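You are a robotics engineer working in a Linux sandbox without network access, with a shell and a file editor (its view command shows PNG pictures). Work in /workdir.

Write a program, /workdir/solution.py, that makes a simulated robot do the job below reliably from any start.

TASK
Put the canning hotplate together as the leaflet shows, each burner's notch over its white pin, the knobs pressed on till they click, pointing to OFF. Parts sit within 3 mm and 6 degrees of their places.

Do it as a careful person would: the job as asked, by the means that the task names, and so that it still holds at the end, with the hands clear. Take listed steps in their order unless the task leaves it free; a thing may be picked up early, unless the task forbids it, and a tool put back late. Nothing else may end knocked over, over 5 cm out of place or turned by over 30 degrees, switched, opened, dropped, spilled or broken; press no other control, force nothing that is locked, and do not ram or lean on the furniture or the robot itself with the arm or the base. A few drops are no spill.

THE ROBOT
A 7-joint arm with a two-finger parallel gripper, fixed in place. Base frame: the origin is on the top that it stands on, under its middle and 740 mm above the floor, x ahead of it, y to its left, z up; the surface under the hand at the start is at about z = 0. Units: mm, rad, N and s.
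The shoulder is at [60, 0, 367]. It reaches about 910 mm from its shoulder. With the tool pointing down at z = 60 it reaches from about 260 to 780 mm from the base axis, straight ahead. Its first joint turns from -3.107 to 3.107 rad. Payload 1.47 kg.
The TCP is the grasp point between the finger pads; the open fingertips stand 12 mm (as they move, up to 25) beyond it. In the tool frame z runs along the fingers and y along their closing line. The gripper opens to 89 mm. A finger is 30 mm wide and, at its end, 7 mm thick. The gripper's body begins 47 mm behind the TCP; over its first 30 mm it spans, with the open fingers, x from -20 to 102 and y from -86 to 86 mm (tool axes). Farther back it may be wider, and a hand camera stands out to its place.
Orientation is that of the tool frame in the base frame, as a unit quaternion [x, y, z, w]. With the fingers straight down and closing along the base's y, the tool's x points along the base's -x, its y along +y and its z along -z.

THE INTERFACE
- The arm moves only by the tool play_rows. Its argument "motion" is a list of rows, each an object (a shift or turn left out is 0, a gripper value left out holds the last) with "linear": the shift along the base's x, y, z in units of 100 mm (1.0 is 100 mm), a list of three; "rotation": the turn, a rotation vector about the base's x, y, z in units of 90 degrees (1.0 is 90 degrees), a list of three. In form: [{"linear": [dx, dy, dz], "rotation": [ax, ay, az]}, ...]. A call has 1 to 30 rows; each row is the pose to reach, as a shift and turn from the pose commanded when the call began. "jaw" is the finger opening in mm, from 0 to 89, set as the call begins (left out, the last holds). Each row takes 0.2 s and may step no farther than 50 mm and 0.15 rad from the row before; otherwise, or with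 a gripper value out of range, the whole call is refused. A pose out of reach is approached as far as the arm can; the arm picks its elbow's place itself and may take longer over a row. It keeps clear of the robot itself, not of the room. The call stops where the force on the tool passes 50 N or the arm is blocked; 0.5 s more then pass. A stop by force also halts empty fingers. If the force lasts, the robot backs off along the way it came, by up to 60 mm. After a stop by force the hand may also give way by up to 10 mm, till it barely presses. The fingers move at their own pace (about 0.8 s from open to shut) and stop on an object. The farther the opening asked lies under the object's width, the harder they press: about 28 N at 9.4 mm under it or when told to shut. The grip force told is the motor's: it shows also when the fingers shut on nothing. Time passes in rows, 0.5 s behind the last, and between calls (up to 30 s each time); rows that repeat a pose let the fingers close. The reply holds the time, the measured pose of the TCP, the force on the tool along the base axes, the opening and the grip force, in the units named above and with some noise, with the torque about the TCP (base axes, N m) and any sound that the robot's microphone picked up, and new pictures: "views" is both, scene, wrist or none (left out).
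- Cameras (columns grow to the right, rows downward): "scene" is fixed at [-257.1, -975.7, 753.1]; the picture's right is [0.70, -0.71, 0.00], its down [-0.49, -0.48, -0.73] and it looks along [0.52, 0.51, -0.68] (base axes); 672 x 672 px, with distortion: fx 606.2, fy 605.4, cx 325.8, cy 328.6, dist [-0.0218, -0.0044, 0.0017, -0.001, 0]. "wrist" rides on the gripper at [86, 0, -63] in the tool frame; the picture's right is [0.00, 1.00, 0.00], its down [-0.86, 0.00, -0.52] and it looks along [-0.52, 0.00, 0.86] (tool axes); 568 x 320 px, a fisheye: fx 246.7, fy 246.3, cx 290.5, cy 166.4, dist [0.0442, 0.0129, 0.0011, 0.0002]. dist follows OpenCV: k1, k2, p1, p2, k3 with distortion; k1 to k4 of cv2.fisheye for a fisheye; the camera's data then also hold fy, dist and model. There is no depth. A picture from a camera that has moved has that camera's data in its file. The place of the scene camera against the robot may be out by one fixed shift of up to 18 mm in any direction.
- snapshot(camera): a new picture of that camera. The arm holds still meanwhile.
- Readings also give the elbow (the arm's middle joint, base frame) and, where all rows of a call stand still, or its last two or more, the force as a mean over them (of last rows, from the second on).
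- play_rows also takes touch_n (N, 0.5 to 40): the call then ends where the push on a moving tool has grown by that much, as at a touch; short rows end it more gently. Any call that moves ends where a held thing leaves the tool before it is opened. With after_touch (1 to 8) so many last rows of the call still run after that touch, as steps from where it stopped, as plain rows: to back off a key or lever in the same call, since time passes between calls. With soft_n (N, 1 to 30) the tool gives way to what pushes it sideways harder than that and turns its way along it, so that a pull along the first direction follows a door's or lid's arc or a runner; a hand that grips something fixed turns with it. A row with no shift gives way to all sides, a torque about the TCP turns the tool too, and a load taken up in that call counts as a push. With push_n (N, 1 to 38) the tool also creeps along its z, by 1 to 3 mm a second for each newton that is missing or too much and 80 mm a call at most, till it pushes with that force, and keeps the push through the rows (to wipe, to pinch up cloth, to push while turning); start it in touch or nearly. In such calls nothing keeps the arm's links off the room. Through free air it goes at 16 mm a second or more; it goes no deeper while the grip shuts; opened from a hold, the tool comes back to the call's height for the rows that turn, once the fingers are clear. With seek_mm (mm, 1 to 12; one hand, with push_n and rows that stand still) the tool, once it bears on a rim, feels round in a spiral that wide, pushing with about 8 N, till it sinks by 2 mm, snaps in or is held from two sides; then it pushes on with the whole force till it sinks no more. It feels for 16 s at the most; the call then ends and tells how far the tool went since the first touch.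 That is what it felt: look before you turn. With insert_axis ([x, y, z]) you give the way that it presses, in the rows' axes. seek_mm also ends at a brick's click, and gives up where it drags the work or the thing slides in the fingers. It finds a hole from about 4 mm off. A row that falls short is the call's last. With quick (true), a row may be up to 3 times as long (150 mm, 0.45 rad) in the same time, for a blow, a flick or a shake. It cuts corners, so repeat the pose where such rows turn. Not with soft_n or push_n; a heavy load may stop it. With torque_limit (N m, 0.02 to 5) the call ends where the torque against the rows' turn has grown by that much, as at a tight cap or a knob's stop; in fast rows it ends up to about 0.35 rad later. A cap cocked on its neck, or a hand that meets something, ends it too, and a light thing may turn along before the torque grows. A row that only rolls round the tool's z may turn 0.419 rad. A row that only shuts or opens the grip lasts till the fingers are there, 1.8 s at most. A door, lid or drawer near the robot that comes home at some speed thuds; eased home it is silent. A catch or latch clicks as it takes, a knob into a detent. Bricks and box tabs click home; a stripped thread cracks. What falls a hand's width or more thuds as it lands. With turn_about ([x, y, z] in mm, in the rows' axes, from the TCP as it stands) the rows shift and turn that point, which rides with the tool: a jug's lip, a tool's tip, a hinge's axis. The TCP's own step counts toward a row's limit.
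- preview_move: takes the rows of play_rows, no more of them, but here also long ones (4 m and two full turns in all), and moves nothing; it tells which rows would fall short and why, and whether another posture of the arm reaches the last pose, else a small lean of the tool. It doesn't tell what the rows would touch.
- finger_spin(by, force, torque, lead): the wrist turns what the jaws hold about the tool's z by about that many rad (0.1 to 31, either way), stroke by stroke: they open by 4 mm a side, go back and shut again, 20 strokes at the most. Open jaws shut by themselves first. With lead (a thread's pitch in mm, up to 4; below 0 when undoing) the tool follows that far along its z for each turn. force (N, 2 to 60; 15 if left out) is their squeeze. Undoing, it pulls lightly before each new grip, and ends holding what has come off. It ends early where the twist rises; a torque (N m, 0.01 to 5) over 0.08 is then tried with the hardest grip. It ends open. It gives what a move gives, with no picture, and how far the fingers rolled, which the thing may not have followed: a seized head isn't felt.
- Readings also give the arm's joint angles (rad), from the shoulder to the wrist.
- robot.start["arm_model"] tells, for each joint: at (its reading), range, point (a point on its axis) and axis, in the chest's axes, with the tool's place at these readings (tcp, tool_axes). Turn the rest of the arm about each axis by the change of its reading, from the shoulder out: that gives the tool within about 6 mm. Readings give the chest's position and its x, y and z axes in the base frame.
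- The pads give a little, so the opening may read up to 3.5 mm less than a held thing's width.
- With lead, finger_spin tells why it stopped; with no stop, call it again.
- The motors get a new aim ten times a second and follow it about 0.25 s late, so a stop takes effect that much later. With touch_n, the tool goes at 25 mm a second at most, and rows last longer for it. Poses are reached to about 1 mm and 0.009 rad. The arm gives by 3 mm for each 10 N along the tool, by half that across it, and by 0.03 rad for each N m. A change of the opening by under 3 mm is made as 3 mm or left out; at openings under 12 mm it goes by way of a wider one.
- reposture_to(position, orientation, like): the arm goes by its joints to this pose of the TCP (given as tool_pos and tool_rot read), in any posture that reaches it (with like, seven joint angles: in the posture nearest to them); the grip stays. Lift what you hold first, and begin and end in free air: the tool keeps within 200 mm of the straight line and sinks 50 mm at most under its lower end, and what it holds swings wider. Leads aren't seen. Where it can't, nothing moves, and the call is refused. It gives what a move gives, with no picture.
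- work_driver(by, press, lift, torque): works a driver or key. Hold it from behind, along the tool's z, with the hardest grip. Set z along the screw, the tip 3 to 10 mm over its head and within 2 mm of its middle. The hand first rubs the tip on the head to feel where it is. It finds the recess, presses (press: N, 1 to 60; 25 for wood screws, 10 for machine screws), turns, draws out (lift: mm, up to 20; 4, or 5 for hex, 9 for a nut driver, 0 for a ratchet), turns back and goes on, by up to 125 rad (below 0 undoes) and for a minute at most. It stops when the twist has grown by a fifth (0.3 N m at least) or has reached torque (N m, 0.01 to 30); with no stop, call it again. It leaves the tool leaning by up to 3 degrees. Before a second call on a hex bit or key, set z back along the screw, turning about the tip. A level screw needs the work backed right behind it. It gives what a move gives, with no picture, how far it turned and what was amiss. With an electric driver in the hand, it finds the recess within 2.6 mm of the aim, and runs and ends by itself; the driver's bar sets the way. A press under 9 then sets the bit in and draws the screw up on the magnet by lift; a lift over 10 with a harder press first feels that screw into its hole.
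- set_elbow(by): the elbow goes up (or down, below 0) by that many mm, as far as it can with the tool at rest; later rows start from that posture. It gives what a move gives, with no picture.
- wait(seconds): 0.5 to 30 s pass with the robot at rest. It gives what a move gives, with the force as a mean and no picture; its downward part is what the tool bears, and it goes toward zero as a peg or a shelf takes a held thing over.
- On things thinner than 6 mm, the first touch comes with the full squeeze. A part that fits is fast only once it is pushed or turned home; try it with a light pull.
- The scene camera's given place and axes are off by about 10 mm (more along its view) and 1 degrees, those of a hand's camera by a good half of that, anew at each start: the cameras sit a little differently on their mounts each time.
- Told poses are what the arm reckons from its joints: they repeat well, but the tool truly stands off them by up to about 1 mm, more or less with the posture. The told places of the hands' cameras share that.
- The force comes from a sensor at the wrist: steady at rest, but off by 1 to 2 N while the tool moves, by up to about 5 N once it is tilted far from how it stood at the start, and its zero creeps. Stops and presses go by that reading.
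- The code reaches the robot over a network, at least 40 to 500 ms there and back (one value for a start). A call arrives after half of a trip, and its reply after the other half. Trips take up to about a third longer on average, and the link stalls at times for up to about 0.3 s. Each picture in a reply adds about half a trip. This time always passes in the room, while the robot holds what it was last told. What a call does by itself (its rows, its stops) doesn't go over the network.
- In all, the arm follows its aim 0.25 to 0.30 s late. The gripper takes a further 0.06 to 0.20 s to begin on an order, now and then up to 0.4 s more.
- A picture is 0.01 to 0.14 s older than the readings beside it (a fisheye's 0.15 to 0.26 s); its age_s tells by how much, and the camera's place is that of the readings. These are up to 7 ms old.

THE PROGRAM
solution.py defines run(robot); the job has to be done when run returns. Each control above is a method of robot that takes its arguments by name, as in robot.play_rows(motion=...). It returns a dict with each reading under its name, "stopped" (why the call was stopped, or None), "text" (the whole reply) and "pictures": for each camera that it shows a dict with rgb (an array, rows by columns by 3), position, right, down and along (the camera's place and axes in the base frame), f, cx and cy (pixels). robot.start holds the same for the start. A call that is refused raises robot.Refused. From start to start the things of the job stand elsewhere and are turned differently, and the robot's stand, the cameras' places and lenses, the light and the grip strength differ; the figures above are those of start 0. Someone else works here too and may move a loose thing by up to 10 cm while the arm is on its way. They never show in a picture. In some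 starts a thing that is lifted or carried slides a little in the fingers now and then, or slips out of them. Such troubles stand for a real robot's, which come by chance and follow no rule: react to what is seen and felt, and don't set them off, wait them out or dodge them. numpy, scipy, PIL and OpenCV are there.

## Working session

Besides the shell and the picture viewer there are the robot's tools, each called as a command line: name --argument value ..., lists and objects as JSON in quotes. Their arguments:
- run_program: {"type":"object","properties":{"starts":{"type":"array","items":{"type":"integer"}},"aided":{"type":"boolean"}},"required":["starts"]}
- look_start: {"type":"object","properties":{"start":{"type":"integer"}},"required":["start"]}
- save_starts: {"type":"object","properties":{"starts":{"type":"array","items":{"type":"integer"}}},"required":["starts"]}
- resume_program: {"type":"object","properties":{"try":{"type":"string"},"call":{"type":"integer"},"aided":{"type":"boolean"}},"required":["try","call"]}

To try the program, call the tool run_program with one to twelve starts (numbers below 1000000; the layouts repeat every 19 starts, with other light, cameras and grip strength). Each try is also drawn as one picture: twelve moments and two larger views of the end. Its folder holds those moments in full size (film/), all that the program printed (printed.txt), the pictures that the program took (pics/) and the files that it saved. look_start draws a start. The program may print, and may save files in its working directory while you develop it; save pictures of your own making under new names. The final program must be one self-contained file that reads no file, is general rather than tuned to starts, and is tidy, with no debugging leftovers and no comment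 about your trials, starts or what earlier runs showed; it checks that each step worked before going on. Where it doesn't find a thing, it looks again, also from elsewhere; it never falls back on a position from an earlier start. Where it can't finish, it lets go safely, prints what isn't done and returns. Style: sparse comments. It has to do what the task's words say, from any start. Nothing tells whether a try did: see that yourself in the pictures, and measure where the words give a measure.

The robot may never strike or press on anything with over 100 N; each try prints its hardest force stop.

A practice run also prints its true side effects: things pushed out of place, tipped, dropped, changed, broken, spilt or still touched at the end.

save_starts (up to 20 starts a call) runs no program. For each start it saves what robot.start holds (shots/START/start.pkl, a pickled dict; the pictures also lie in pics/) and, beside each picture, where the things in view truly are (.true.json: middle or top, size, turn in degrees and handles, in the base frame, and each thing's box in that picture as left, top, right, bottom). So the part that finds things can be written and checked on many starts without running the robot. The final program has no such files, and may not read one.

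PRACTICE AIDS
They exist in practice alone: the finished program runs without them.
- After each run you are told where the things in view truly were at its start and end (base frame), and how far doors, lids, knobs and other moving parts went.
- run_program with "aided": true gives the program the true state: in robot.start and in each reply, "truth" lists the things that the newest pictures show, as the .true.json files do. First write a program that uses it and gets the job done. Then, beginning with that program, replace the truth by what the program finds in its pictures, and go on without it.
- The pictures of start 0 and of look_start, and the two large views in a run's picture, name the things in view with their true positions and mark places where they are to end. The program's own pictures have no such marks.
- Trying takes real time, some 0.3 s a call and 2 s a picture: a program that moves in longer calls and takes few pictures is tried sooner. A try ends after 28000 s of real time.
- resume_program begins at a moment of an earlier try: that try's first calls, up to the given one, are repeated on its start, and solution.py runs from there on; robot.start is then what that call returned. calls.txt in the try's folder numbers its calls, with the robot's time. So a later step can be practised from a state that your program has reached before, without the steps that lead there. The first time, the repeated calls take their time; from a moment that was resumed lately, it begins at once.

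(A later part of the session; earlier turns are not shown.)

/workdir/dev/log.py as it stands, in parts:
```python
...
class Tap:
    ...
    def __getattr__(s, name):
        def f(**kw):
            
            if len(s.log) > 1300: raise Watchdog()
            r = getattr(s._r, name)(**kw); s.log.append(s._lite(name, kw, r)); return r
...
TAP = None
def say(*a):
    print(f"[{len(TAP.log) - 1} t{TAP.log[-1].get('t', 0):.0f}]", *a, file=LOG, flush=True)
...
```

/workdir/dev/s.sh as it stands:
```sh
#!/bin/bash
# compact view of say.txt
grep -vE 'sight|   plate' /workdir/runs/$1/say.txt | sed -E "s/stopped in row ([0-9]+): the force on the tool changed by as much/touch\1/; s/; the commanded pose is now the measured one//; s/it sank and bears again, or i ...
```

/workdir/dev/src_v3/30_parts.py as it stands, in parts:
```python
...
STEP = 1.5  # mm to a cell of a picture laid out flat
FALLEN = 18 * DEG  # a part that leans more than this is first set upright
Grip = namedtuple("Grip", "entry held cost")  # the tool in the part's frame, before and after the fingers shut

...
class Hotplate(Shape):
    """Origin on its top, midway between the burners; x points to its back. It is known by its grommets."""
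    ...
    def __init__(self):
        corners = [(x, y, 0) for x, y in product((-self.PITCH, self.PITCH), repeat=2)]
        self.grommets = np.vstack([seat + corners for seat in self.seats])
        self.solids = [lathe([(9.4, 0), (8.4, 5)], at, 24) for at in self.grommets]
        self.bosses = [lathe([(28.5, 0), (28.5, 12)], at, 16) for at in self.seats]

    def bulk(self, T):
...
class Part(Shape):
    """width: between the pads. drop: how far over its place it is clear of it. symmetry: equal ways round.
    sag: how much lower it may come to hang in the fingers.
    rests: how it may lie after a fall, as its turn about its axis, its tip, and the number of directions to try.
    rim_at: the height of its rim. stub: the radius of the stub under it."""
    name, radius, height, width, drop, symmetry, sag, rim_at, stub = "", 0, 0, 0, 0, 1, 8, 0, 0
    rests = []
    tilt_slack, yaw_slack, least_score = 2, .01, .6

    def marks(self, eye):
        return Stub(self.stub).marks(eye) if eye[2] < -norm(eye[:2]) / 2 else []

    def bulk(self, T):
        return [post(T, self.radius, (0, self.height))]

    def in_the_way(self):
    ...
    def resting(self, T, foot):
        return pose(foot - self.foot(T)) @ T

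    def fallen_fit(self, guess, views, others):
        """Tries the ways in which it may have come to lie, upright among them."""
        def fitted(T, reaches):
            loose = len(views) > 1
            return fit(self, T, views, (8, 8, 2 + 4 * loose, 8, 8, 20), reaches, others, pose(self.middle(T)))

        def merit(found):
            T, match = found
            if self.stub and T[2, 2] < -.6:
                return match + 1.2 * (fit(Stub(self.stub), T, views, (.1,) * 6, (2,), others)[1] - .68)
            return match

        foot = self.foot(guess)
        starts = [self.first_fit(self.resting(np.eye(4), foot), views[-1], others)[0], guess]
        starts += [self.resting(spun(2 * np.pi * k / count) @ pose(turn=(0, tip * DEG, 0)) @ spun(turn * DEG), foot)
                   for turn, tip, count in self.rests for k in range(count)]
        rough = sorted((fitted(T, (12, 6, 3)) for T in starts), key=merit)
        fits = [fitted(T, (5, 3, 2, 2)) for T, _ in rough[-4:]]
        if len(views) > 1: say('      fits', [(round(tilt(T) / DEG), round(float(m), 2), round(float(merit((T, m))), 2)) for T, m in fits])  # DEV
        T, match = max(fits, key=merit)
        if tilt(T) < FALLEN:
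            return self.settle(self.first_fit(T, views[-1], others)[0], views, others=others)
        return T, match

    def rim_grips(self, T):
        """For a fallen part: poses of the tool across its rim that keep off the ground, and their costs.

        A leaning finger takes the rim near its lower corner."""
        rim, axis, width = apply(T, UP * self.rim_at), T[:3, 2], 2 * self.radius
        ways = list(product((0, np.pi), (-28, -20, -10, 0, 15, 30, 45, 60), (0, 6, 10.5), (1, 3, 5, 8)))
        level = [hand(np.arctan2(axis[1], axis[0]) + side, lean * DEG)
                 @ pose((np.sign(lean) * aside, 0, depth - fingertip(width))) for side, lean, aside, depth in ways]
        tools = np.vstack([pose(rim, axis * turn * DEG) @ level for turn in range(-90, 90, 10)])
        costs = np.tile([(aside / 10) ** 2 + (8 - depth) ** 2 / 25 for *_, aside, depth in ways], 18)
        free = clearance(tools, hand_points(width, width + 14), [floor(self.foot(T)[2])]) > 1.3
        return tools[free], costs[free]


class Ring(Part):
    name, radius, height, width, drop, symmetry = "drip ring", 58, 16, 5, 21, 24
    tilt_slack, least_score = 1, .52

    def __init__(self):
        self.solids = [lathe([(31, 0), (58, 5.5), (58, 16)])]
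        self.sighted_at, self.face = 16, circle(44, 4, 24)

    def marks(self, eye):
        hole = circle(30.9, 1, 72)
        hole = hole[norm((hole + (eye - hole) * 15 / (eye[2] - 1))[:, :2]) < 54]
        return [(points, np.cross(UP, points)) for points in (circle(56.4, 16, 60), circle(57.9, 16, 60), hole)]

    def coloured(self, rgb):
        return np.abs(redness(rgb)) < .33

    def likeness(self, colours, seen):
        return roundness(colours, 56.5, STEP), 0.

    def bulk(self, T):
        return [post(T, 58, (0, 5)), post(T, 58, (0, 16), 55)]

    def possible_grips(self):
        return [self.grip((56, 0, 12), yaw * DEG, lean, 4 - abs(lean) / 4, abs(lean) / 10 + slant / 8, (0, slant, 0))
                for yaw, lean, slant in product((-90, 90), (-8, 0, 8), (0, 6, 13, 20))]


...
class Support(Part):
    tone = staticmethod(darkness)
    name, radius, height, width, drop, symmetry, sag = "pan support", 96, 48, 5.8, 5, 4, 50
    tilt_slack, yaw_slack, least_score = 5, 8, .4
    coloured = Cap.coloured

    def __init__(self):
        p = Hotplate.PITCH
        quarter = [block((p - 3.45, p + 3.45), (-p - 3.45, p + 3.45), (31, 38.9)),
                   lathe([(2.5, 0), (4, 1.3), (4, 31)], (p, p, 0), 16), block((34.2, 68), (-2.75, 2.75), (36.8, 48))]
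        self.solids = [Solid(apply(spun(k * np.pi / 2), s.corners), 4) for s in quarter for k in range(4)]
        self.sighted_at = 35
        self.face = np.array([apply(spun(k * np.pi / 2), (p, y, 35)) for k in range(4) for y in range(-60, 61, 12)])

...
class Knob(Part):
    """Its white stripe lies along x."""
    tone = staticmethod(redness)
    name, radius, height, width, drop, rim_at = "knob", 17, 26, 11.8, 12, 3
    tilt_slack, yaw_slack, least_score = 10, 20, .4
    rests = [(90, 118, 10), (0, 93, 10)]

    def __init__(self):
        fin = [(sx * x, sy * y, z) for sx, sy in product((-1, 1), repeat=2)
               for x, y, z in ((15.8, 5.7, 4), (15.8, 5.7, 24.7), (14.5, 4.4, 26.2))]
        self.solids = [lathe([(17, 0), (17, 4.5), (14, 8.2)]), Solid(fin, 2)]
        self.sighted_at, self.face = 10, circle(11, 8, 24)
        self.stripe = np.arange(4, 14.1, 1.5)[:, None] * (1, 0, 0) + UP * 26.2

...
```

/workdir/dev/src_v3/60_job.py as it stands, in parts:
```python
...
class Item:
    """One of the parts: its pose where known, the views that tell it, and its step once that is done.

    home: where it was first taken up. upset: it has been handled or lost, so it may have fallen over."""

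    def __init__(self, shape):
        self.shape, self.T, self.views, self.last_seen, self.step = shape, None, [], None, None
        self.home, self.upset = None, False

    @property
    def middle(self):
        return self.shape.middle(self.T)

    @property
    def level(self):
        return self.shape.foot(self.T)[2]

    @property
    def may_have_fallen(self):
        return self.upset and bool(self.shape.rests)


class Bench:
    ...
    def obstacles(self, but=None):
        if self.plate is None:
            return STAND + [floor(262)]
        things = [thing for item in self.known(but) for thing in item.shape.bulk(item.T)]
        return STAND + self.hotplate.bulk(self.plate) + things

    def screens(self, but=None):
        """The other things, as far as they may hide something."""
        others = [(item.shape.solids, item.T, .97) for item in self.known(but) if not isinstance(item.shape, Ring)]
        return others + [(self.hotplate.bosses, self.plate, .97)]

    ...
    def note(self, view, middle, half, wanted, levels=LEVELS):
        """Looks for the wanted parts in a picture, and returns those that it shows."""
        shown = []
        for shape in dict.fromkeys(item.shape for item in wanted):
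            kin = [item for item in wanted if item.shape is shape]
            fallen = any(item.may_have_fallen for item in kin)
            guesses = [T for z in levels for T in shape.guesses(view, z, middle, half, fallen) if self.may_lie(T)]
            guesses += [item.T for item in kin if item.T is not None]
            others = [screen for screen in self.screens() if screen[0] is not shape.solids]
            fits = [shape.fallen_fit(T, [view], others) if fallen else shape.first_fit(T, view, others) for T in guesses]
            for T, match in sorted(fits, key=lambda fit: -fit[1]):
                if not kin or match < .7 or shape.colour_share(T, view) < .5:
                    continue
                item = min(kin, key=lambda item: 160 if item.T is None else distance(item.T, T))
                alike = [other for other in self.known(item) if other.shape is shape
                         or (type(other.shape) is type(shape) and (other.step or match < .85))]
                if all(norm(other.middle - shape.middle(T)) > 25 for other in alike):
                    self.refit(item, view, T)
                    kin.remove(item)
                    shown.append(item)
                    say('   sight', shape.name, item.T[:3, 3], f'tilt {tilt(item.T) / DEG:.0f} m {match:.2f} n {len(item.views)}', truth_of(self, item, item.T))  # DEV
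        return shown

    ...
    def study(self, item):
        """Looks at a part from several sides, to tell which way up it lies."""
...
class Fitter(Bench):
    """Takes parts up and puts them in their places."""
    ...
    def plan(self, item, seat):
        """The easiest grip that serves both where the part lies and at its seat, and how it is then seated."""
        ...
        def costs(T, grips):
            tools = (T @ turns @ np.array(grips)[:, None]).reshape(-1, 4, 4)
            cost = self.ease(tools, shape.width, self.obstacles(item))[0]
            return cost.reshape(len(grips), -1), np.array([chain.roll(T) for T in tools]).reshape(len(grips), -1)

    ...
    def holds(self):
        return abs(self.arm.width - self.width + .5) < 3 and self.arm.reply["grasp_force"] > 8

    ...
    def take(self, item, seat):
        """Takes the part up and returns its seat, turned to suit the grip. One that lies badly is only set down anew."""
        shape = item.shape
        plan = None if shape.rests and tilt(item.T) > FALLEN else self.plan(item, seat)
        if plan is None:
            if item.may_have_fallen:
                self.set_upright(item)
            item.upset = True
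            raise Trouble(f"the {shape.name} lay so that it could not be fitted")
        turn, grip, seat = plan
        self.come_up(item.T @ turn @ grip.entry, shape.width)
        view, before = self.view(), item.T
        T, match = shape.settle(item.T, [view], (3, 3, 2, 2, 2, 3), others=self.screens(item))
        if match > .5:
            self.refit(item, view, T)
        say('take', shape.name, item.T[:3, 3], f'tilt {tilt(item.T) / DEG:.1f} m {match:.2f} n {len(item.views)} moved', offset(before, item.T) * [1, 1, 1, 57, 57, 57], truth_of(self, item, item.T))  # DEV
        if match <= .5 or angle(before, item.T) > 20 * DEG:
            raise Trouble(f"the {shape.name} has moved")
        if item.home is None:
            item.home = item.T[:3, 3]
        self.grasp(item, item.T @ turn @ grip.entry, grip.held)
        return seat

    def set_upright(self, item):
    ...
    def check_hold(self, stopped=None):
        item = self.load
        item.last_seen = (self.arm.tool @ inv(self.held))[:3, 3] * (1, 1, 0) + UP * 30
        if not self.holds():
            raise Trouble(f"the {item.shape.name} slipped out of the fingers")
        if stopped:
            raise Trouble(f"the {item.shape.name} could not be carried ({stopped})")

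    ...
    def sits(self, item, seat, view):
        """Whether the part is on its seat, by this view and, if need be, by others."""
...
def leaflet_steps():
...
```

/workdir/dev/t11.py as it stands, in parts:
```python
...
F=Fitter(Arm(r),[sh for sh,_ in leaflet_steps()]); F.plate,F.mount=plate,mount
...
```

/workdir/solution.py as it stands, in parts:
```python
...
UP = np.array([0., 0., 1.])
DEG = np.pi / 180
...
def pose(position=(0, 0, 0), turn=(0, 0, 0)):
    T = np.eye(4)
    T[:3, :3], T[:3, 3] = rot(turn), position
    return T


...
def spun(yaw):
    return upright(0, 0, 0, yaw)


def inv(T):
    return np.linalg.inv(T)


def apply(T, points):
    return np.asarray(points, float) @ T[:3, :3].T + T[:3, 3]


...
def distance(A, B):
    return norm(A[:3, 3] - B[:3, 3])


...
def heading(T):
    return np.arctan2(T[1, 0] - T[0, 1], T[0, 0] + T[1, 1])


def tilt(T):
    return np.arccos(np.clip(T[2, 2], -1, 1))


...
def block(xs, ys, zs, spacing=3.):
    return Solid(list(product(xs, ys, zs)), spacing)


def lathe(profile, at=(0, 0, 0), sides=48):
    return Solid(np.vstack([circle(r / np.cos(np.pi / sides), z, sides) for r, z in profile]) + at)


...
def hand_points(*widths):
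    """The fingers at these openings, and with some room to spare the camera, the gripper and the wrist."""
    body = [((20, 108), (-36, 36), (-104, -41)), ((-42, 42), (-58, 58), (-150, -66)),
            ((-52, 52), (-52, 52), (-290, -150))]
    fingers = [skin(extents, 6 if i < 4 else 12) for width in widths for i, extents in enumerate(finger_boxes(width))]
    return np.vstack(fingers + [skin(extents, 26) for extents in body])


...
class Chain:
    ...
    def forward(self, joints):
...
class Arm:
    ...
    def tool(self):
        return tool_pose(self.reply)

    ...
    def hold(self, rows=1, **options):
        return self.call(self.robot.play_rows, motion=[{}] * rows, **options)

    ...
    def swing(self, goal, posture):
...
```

View /workdir/runs/032_start65/film.png

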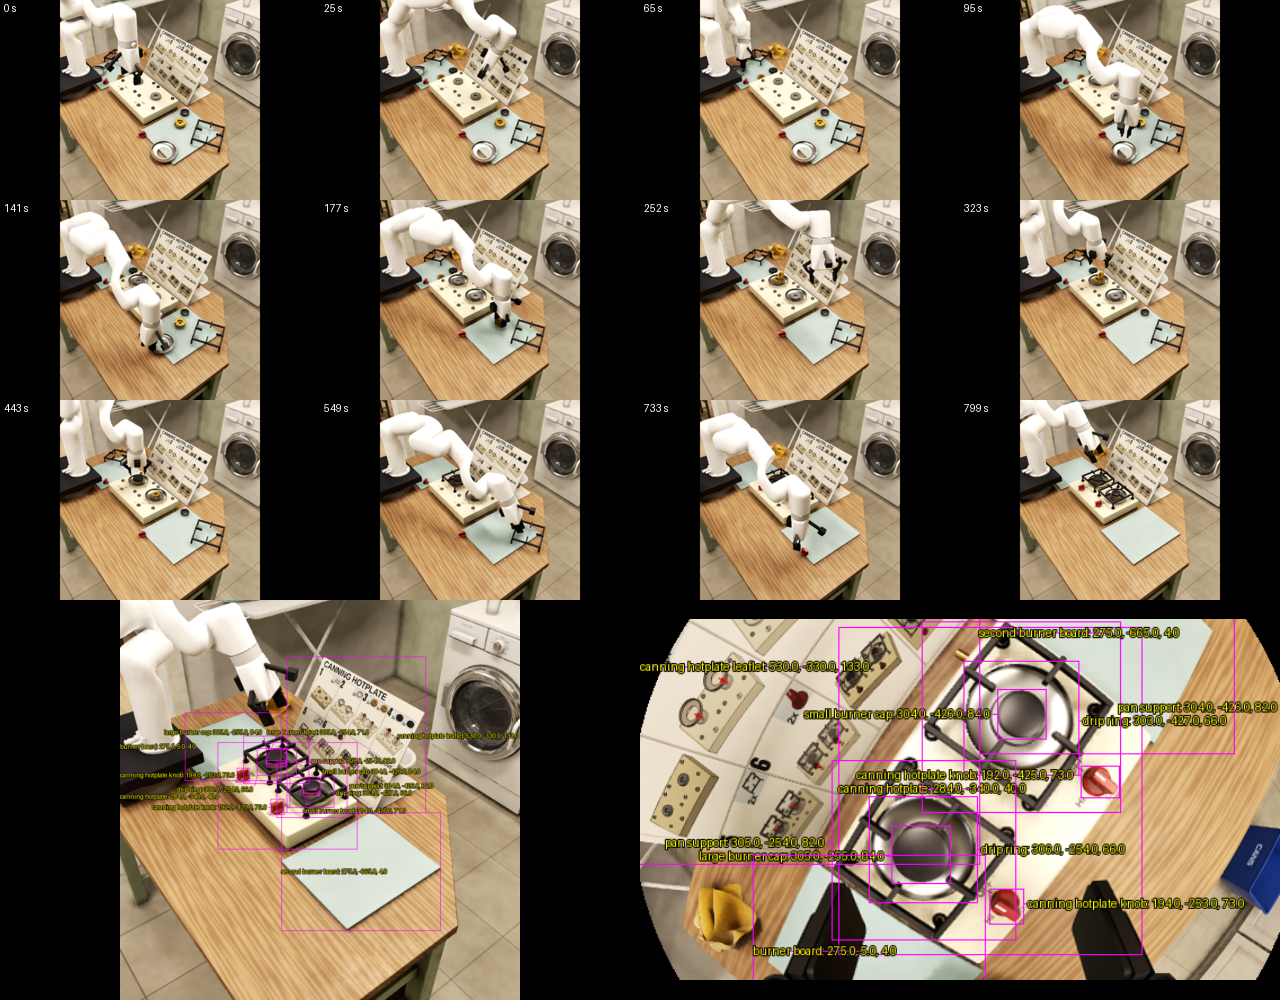

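```bash
cd /workdir; dev/s.sh 032_start65 200 | sed -n '22,44p;87,107p'; for s in 56 57 58 59 60 61 62 63 64 65; do echo -n "$s: "; grep -cE 'press|eased|seek' runs/032_start$s/say.txt; grep -E 'SWING|NO ROUTE|REFUSED|REVIEW' runs/032_start$s/say.txt | cut -c1-200; done
```

```text
[76 t164] plan large burner head cost 1.1 = 0.5 + 0.0 + 0.6 rolls 55 45 lean 0
[79 t170] take large burner head [305.9 -627. 8.7] tilt 0.2 m 0.89 n 3 moved [-0.3 1.1 0.5 3.4 0.5 1.3] ERR [0.9 -0.1 0.7] tilt 0 yaw -0.0
[82 t177] shut 55.1 26.7 None [0.5 0.1 0.2 0.1 -0. -0.2] [0.2, 0.8, 0.6]
[86 t185] hand m 0.85 [1.5 0.1 -0.8 0.2 -2.6 -1.9] [0.2, 0.7, -1.9] ERR [1.1 0.4 0.1] tilt 4 yaw -1.6
[87 t189] down gap 8.1 [0.4 0.4 8.1 0. -0.2 0.2] touch15 [0.6, 0.5, -1.9] [-0.08, 0.09, 0.0]
[88 t191] press [0.8 0.5 0.3] [305.8 -253.9 104.6] None
[89 t192] press [0.5 -0.2 0.2] [305.7 -254. 102.8] None
[90 t193] press [0.5 -0.2 -0.1] [305.8 -253.8 101.1] None
[91 t195] press [0.2 0. 0.] [305.7 -254.1 99.3] None
[92 t196] press [0.3 -0.1 -0.2] [305.8 -254. 98.6] None
[93 t197] press [-0.7 -0.3 2.7] [305.7 -254.3 98.1] None
[94 t199] press [-0.7 0.2 5.2] [305.8 -254.3 98.] None
[94 t199] eased gap 0.2
[97 t204] sits large burner head m 0.82 [0.4 0.2 -0.5 0.2 -1.1 2.3] ERR [0.4 -0.2 -0.5] tilt 0 yaw -0.1
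[100 t209] plan small burner head cost 2.7 = 1.4 + 0.1 + 0.9 rolls 48 -90 lean 12
[103 t214] take small burner head [277.1 -103.4 8.6] tilt 0.7 m 0.88 n 3 moved [-0.3 -0.1 -0.3 -0. 0.5 -0.] ERR [1.1 0.5 0.6] tilt 0 yaw 0.7
[106 t220] shut 43.7 25.7 None [-0.6 0.1 0.3 0.5 0.1 -0.4] [0.5, 0.8, -0.1]
[109 t226] SWING the held thing left the tool 2.3000000000000114 [-0.4 -0.2 0. 2.9 -0.2 0.6 -0.6] [-1.2 0.4 0.1 2.1 0.3 0.7 1.3] [-0.846, 0.159, 0.023, 2.393, 0.127, 0.771, 0.38]
[109 t226] TROUBLE the small burner head slipped out of the fingers
[113 t233] sits large burner head m 0.66 [0.1 -0.3 -1.3 -1. 1.3 2.4] ERR [0.3 0.7 -1.4] tilt 0 yaw -0.1
[116 t240] sits drip ring m 0.72 [-0.4 -0.5 -0.6 -1.5 1.3 0.] ERR [0.8 0.9 -0.6] tilt 0
[126 t265] SWING None 4.900000000000034 [0.6 -1.1 0.1 2.9 -0.3 1.3 1.7] [-0.2 -0.8 0.1 2.8 -0.4 1.1 1.5] [-0.197, -0.782, 0.126, 2.786, -0.365, 1.061, 1.496]
[134 t286] SWING None 6.0 [-1.6 -1.3 -0. 3. -0. 1.4 0.3] [-0.7 -0.5 0. 2.6 -0.1 0.8 0.4] [-0.675, -0.476, 0.014, 2.648, -0.087, 0.771, 0.379]
[264 t581] plan knob cost 6.8 = 3.2 + 2.1 + 1.5 rolls 71 60 lean 24
[268 t590] take knob [180.3 -79.8 7.4] tilt 0.2 m 1.00 n 3 moved [0.3 -0.1 1.9 -0. -0.5 -0.5] ERR [0.3 0.1 -0.6] tilt 0 yaw 0.1
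[271 t597] shut 11.8 28.4 None [0.5 0.2 0.4 0.3 0.3 -0.] [0.2, 0.7, 0.3]
[276 t605] hand m 1.00 [-0.8 -0.4 0.9 -0.5 0.5 0.1] [0.2, 0.6, -0.3] ERR [-0.1 0.5 -0.8] tilt 1 yaw -0.6
[277 t609] down gap 9.6 [-0.2 -0.2 9.6 -0.1 0.1 -0.1] touch15 [0.2, 0.8, 0.1] [-0.1, 0.01, 0.06]
[278 t620] press gap 1.1 ['mean force: [-1.4, 1.97, 8.75]', 'went: [0.6, -0.6, 0.0]', 'stopped in row 10: sank']
[279 t621] press [-1.8 2.4 11.5] [205.8 -253.8 101.2] None
[280 t622] press [-1.9 3. 16.9] [205.8 -253.8 101.] None
[281 t624] press [-2.8 3.9 22.5] [206. -253.9 100.5] None
[282 t625] press [-4. 2.4 27.8] [206.1 -253.8 100.2] None
[283 t626] heard ['heard: snap']
[283 t626] press [-4.6 5.1 31.1] [205.2 -253.5 99.5] None
[284 t628] press [1.4 -3.7 5.1] [205. -253.3 99.6] None
[285 t629] press [1. -3.7 2.5] [205. -253.3 99.6] None
[286 t630] press [2.1 -1.6 0.1] [205. -253.3 99.6] None
[287 t632] press [2. -1.4 0.1] [205. -253.3 99.6] None
[288 t633] press [2.1 -1.4 -0.3] [205. -253.3 99.6] None
[289 t634] press [2.1 -1.4 -0.3] [205. -253.3 99.6] None
[290 t636] press [0.3 0.1 0.6] [205. -253.4 99.6] None
[293 t640] sits knob m 1.00 [0.5 0.4 -0. 0.6 -0.5 -0.5] ERR [1. 0.1 -0.2] tilt 0 yaw -1.0
[297 t647] TROUBLE the knob lay so that it could not be fitted
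56: 29
[20 t44] SWING None 5.900000000000006 [-1.1  0.6 -0.1  1.5 -0.3  0.9  1.1] [-0.3 -0.3  0.   2.2 -0.3  1.1  1.4] [-0.312, -0.25, 0.045, 2.185, -0.326, 1.108, 1.401]
[32 t78] SWING None 10.900000000000006 [ 0.5  0.1 -0.1  3.1  0.   0.1  1.5] [ 0.4 -0.2  0.   2.9 -0.   0.6  1.5] [0.457, -0.183, -0.009, 2.85, -0.012, 0.572, 1.511]
57: 31
[22 t42] SWING None 4.100000000000001 [-1.   0.5 -0.1  1.5 -0.3  0.9  1.1] [-1.1  0.5 -0.1  1.5 -0.4  0.9  1.1] [-1.03, 0.517, -0.148, 1.511, -0.332, 0.883, 1.1]
[26 t54] SWING None 5.200000000000003 [ 0.1 -1.2  0.1  2.9 -0.1  1.2  0.9] [-0.9 -0.5  0.1  2.7 -0.4  0.8  1.3] [-0.906, -0.548, 0.115, 2.695, -0.408, 0.812, 1.288]
[127 t233] SWING None 1.5999999999999943 [-0.3 -0.1  0.1  2.8 -0.   0.4 -2.6] [-0.8 -0.  -0.   2.7  0.   0.4 -2.4] [-0.609, -0.038, -0.211, 2.733, -0.023, 0.443, -2.363]
[210 t392] REFUSED it found no way there; nothing moved
[210 t392] SWING refused: it found no way there; nothing moved 0.0 [-1.3  0.  -0.1  2.3  0.5  0.8 -1.7] [-1.2 -0.8 -0.1  2.9  0.2  1.4 -2.5] [-1.26, 0.002, -0.056, 2.328, 0.503, 0.791, -1.672]
58: 2
[9 t16] SWING None 2.6999999999999993 [-1.3  0.3  0.1  2.2  0.4  0.9 -2.4] [-0.5  0.  -0.   2.4 -0.6  0.9 -1. ] [-0.719, 0.021, 0.204, 2.433, -0.6, 0.876, -0.949]
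[21 t40] SWING None 5.600000000000001 [-1.   0.5 -0.1  1.5 -0.3  0.9  1.1] [-0.5 -0.3  0.   2.2 -0.2  1.1  1. ] [-0.555, -0.321, 0.037, 2.225, -0.211, 1.051, 0.983]
59: 2
[21 t42] SWING None 5.299999999999997 [-1.1  0.5 -0.1  1.5 -0.4  0.9  1.1] [-0.3 -0.3  0.   2.2 -0.3  1.1  1.4] [-0.304, -0.262, 0.042, 2.196, -0.326, 1.108, 1.396]
[75 t161] SWING None 4.599999999999994 [-0.8  0.   0.   2.7 -0.   0.4 -0.5] [-0.3 -0.  -0.   2.9 -0.7  0.3  2.4] [-0.527, -0.007, 0.258, 2.929, -0.691, 0.325, 2.398]
60: 2
[22 t46] SWING None 5.899999999999999 [-1.   0.6 -0.1  1.4 -0.4  0.9  1.1] [-0.6 -0.3  0.   2.2 -0.2  1.1  1. ] [-0.559, -0.293, 0.028, 2.185, -0.209, 1.058, 0.974]
61: 2
[16 t31] REFUSED it found no way there; nothing moved
[16 t31] SWING refused: it found no way there; nothing moved 0.0 [-0.2 -0.7 -0.1  2.7  0.4  1.2  1.3] [-0.5 -0.7  0.1  2.8 -0.4  0.9  1.3] [-0.161, -0.67, -0.089, 2.738, 0.431, 1.164, 1.262]
[19 t44] SWING None 5.900000000000006 [-0.4 -0.7  0.1  2.8 -0.4  0.9  1.3] [ 0.3 -0.4  0.1  2.5 -0.4  0.8  1.3] [0.312, -0.398, 0.113, 2.538, -0.412, 0.817, 1.279]
[22 t53] SWING None 4.600000000000001 [ 1.2 -0.   0.1  2.3 -0.5  0.8  1.3] [ 1.4  0.4 -0.1  2.2 -0.3  0.4  1.1] [1.4, 0.408, -0.101, 2.178, -0.286, 0.435, 1.115]
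[49 t105] SWING None 1.6999999999999886 [-1.   0.  -0.1  2.6  0.   0.5  1.5] [-0.5 -0.   0.   2.7  0.   0.5  1.5] [-0.696, -0.003, 0.206, 2.683, 0.014, 0.461, 1.463]
[67 t140] SWING None 2.3000000000000114 [-0.5 -0.1  0.   2.8  0.   0.4  1.3] [ 0.1 -0.  -0.   2.7  0.   0.4  1. ] [-0.145, -0.044, 0.25, 2.749, 0.04, 0.431, 0.97]
[68 t142] SWING None 1.9000000000000057 [-0.1 -0.   0.2  2.7  0.   0.4  1. ] [0.6 0.  0.  2.7 0.  0.4 0.6] [0.136, 0.007, 0.497, 2.693, -0.01, 0.445, 0.641]
[175 t357] SWING None 2.6999999999999886 [ 0.1 -0.1  0.   2.8  0.   0.5  0.1] [ 1.1  0.   0.   2.6  0.   0.5 -0.3] [0.836, 0.04, 0.29, 2.562, -0.026, 0.538, -0.257]
62: 11
[8 t17] SWING None 2.9000000000000004 [-1.3  0.3  0.   2.2  0.4  0.9 -2.4] [-0.5  0.  -0.   2.4 -0.6  0.9 -1. ] [-0.696, 0.021, 0.188, 2.433, -0.602, 0.873, -0.949]
[20 t43] SWING None 5.5 [-1.   0.5 -0.1  1.5 -0.3  0.9  1.1] [-0.6 -0.3  0.   2.2 -0.2  1.1  1. ] [-0.557, -0.325, 0.038, 2.225, -0.213, 1.054, 0.984]
[112 t228] SWING None 1.700000000000017 [-0.3 -0.1  0.   2.8 -0.   0.4 -2.6] [-0.8 -0.   0.   2.7  0.   0.4 -2.4] [-0.574, -0.042, -0.25, 2.735, -0.023, 0.445, -2.375]
[149 t308] SWING None 4.600000000000023 [0.  0.3 0.  2.3 0.1 0.8 0.2] [ 0.1 -0.   0.   2.2  0.1  1.2  0.2] [0.038, -0.014, 0.035, 2.168, 0.063, 1.215, 0.232]
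63: 2
[20 t42] SWING None 5.600000000000001 [-1.   0.6 -0.1  1.4 -0.3  0.9  1.1] [-0.3 -0.3  0.   2.2 -0.3  1.1  1.4] [-0.29, -0.278, 0.049, 2.178, -0.316, 1.15, 1.405]
[74 t164] SWING None 5.0 [-0.8  0.   0.   2.7  0.   0.4 -0.6] [-0.3  0.  -0.   3.  -0.6  0.3  2.6] [-0.506, 0.01, 0.192, 2.95, -0.632, 0.335, 2.615]
[102 t222] SWING None 2.5 [-0.1 -0.1 -0.1  2.8 -0.5  0.4 -1.6] [-0.7 -0.  -0.   2.7 -0.5  0.4 -1.4] [-0.386, -0.01, -0.36, 2.7, -0.483, 0.45, -1.368]
64: 2
[10 t22] SWING None 3.0 [-1.2  0.3  0.1  2.2  0.4  0.9 -2.4] [-0.5  0.  -0.   2.4 -0.6  0.9 -1. ] [-0.661, 0.038, 0.183, 2.41, -0.604, 0.88, -0.958]
[22 t49] SWING None 5.0 [-1.   0.6 -0.1  1.4 -0.3  0.9  1.1] [-0.3 -0.3  0.   2.2 -0.3  1.1  1.4] [-0.279, -0.272, 0.045, 2.194, -0.326, 1.117, 1.408]
[25 t57] SWING None 4.899999999999999 [ 0.6 -1.1  0.1  2.9 -0.3  1.3  1.7] [ 1.  -0.9  0.1  2.9 -0.2  1.5  2.5] [0.958, -0.867, 0.106, 2.887, -0.188, 1.442, 2.485]
[81 t195] SWING None 8.700000000000017 [ 0.1 -1.   0.1  2.9 -0.4  1.2  1.7] [-0.5 -0.2 -0.1  2.9  0.3  0.5 -2.3] [-0.461, -0.22, -0.089, 2.948, 0.333, 0.532, -2.332]
65: 22
[21 t45] SWING None 5.100000000000001 [-1.   0.6 -0.1  1.4 -0.3  0.9  1.1] [-0.3 -0.3  0.   2.2 -0.3  1.1  1.4] [-0.309, -0.258, 0.051, 2.18, -0.321, 1.124, 1.405]
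[50 t110] SWING the held thing left the tool; the commanded pose is now the measured one 2.0 [-1.4  1.1  0.   1.2 -0.   0.9 -0.9] [-1.4  0.9  0.   1.2  0.   1.  -0.9] [-1.422, 0.937, -0.002, 1.169, 0.
[109 t226] SWING the held thing left the tool; the commanded pose is now the measured one 2.3000000000000114 [-0.4 -0.2  0.   2.9 -0.2  0.6 -0.6] [-1.2  0.4  0.1  2.1  0.3  0.7  1.3] [-0.846, 0.159, 0
[126 t265] SWING None 4.900000000000034 [ 0.6 -1.1  0.1  2.9 -0.3  1.3  1.7] [-0.2 -0.8  0.1  2.8 -0.4  1.1  1.5] [-0.197, -0.782, 0.126, 2.786, -0.365, 1.061, 1.496]
[134 t286] SWING None 6.0 [-1.6 -1.3 -0.   3.  -0.   1.4  0.3] [-0.7 -0.5  0.   2.6 -0.1  0.8  0.4] [-0.675, -0.476, 0.014, 2.648, -0.087, 0.771, 0.379]
[196 t433] SWING None 2.5 [-0.4  0.   0.1  2.6  0.3  0.6 -2.4] [-0.9  0.1  0.   2.6  0.4  0.6 -2.2] [-0.658, 0.054, -0.222, 2.594, 0.372, 0.599, -2.236]
```

```bash
cd /workdir; python3 - <<'E'
import re
def sub(f, a, b, n=1):
    s=open(f).read(); assert s.count(a)>=1, (f,a); open(f,'w').write(s.replace(a,b) if n==0 else s.replace(a,b,n))
P='src/30_parts.py'; J='src/60_job.py'
sub(P,'FALLEN = 18 * DEG  # a part that leans more than this is first set upright\n','')
sub(P,'''    rests: how it may lie after a fall, as its turn about its axis, its tip, and the number of directions to try.
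    rim_at: the height of its rim. stub: the radius of the stub under it."""
    name, radius, height, width, drop, symmetry, sag, rim_at, stub = "", 0, 0, 0, 0, 1, 8, 0, 0
    rests = []
''','''    rests: how it may lie after a fall: its turn about its axis (None: as seen), its tip, and in how many directions.
    steepest: leaning farther, it is first set upright by its rim, which is at the height rim_at."""
    name, radius, height, width, drop, symmetry, sag, stub = "", 0, 0, 0, 0, 1, 8, 0
    rests, steepest, rim_at = [], 18 * DEG, None
''')
sub(P,'''        starts += [self.resting(spun(2 * np.pi * k / count) @ pose(turn=(0, tip * DEG, 0)) @ spun(turn * DEG), foot)
                   for turn, tip, count in self.rests for k in range(count)]
''','''        for turn, tip, count in self.rests:
            for way in np.arange(count) * 2 * np.pi / count:
                yaw = heading(guess) - way if turn is None else turn * DEG
                starts.append(self.resting(spun(way) @ pose(turn=(0, tip * DEG, 0)) @ spun(yaw), foot))
''')
sub(P,'if tilt(T) < FALLEN:','if tilt(T) < self.steepest:')
sub(P,'''        """For a fallen part: poses of the tool across its rim that keep off the ground, and their costs.

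        A leaning finger takes the rim near its lower corner."""''','''        """For a fallen part: poses of the tool across its rim that keep off the ground, and their costs."""''')
sub(P,'(0, 6, 10.5), (1, 3, 5, 8)))','(-10.5, -6, 0, 6, 10.5), (1, 3, 5, 8)))')
sub(P,'pose((np.sign(lean) * aside, 0,','pose((aside, 0,')
sub(P,'''    tilt_slack, least_score = 1, .52
''','''    tilt_slack, least_score = 1, .52
    rests, steepest = [(0, 15, 6), (0, 35, 10)], 70 * DEG
''')
sub(P,'''    tilt_slack, yaw_slack, least_score = 5, 8, .4
''','''    tilt_slack, yaw_slack, least_score = 5, 8, .4
    rests, steepest = [(None, 14, 6), (None, 30, 8)], 60 * DEG
''')
sub(P,'    rests = [(90, 118, 10), (0, 93, 10)]','    rests, steepest = [(90, 118, 10), (0, 93, 10)], 45 * DEG')
sub(P,'''        self.bosses = [lathe([(28.5, 0), (28.5, 12)], at, 16) for at in self.seats]
''','''        self.body = [lathe([(28.5, 0), (28.5, 12)], at, 16) for at in self.seats]
        self.body.append(block((-145, 85), (-180, 180), (-45, -3), 999))
''')
sub(J,'self.hotplate.bosses','self.hotplate.body')
sub(J,'''
    @property
    def may_have_fallen(self):
        return self.upset and bool(self.shape.rests)
''','')
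sub(J,'fallen = any(item.may_have_fallen for item in kin)','fallen = any(item.upset for item in kin)')
sub(J,'plan = None if shape.rests and tilt(item.T) > FALLEN else self.plan(item, seat)','plan = self.plan(item, seat) if tilt(item.T) < shape.steepest else None')
sub(J,'''            if item.may_have_fallen:
                self.set_upright(item)''','''            if item.upset and shape.rim_at:
                self.set_upright(item)''')
sub(J,'''        if item.may_have_fallen:
            self.study(item)
        if distance(item.T, seat) < 4 and tilt(item.T) < FALLEN and not isinstance(shape, Knob) and self.sits(item, seat, item.views[-1]):
''','''        if item.upset:
            self.study(item)
        in_place = distance(item.T, seat) < 4 and tilt(item.T) < 10 * DEG and not isinstance(shape, Knob)
        if in_place and self.sits(item, seat, item.views[-1]):
''')
E
grep -n 'FALLEN\|may_have_fallen\|bosses' src/*.py dev/log.py
cat > dev/drop.py <<'E'

# ---- dev harness: lets each part go once, somewhere along its way
_carry, _install, _left = Fitter.carry, Fitter.install, Fitter.left_of
_dropped, _tries, _skip = set(), {}, []
DROP = (Ring, Head, Cap, Support, Knob)
def carry(F, tool):
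    item, arm = F.load, F.arm
    if id(item) not in _dropped and isinstance(item.shape, DROP):
        _dropped.add(id(item)); shape = item.shape
        rng = np.random.default_rng(int(abs(arm.tool[0, 3] * 1000)) + len(TAP.log))
        pts = np.vstack([hand_points(round(F.width)), apply(inv(F.held), np.vstack([shape.points, shape.points - UP * shape.sag]))])
        route = arm.route(tool, pts, F.obstacles())
        if route:
            qs = [np.array(arm.reply['joint angles'])] + [q for _, q in route]
            L = np.r_[0, np.cumsum([np.abs(b - a).max() + .05 for a, b in pairwise(qs)])]
            s = rng.uniform(.15, 1) * L[-1]; k = np.searchsorted(L, s) - 1
            q = qs[k] + (qs[k + 1] - qs[k]) * (s - L[k]) / (L[k + 1] - L[k])
            for st in route[:k]: arm.swing(*st)
            arm.swing(arm.chain.forward(q[None])[0][0], q)
            if F.holds():
                arm.hold(4, jaw=float(min(89, F.width + 14)), views='wrist')
                tr = [(t['centre'], t['tilt']) for t in arm.reply.get('truth', []) if shape.name in t['name']]
                say('DROP', shape.name, (arm.tool @ inv(F.held))[:3, 3], tr)
            F.check_hold()
    _carry(F, tool)
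def install(F, step):
    _tries[id(step)] = _tries.get(id(step), 0) + 1
    if _tries[id(step)] > 6:
        say('GIVEUP', step.shape.name, step.side); print('GIVEUP', step.shape.name, step.side); _skip.append(step); return
    _install(F, step)
    if any(i.step is step for i in F.items): say('DONE', step.shape.name, step.side, _tries[id(step)])
def left_of(F, steps):
    return [s for s in _left(F, steps) if not any(s is k or (isinstance(k.shape, Head) and isinstance(s.shape, Cap) and s.side == k.side) for k in _skip)]
Fitter.carry, Fitter.install, Fitter.left_of = carry, install, left_of
def print(*a, _p=print, **k):
    if k or not str(a[0]).startswith('Trouble'): _p(*a, **k)
E
sed -i 's/len(s.log) > 1300/len(s.log) > 1800/' dev/log.py
dev/build.sh; cat dev/drop.py >> solution.py; python3 -c "
import solution as S, time
t=time.time(); st=S.leaflet_steps(); h=S.Hotplate(); print(time.time()-t, len(h.body[-1].planes))"
```

```text
1537 solution.py
0.09920501708984375 6
```

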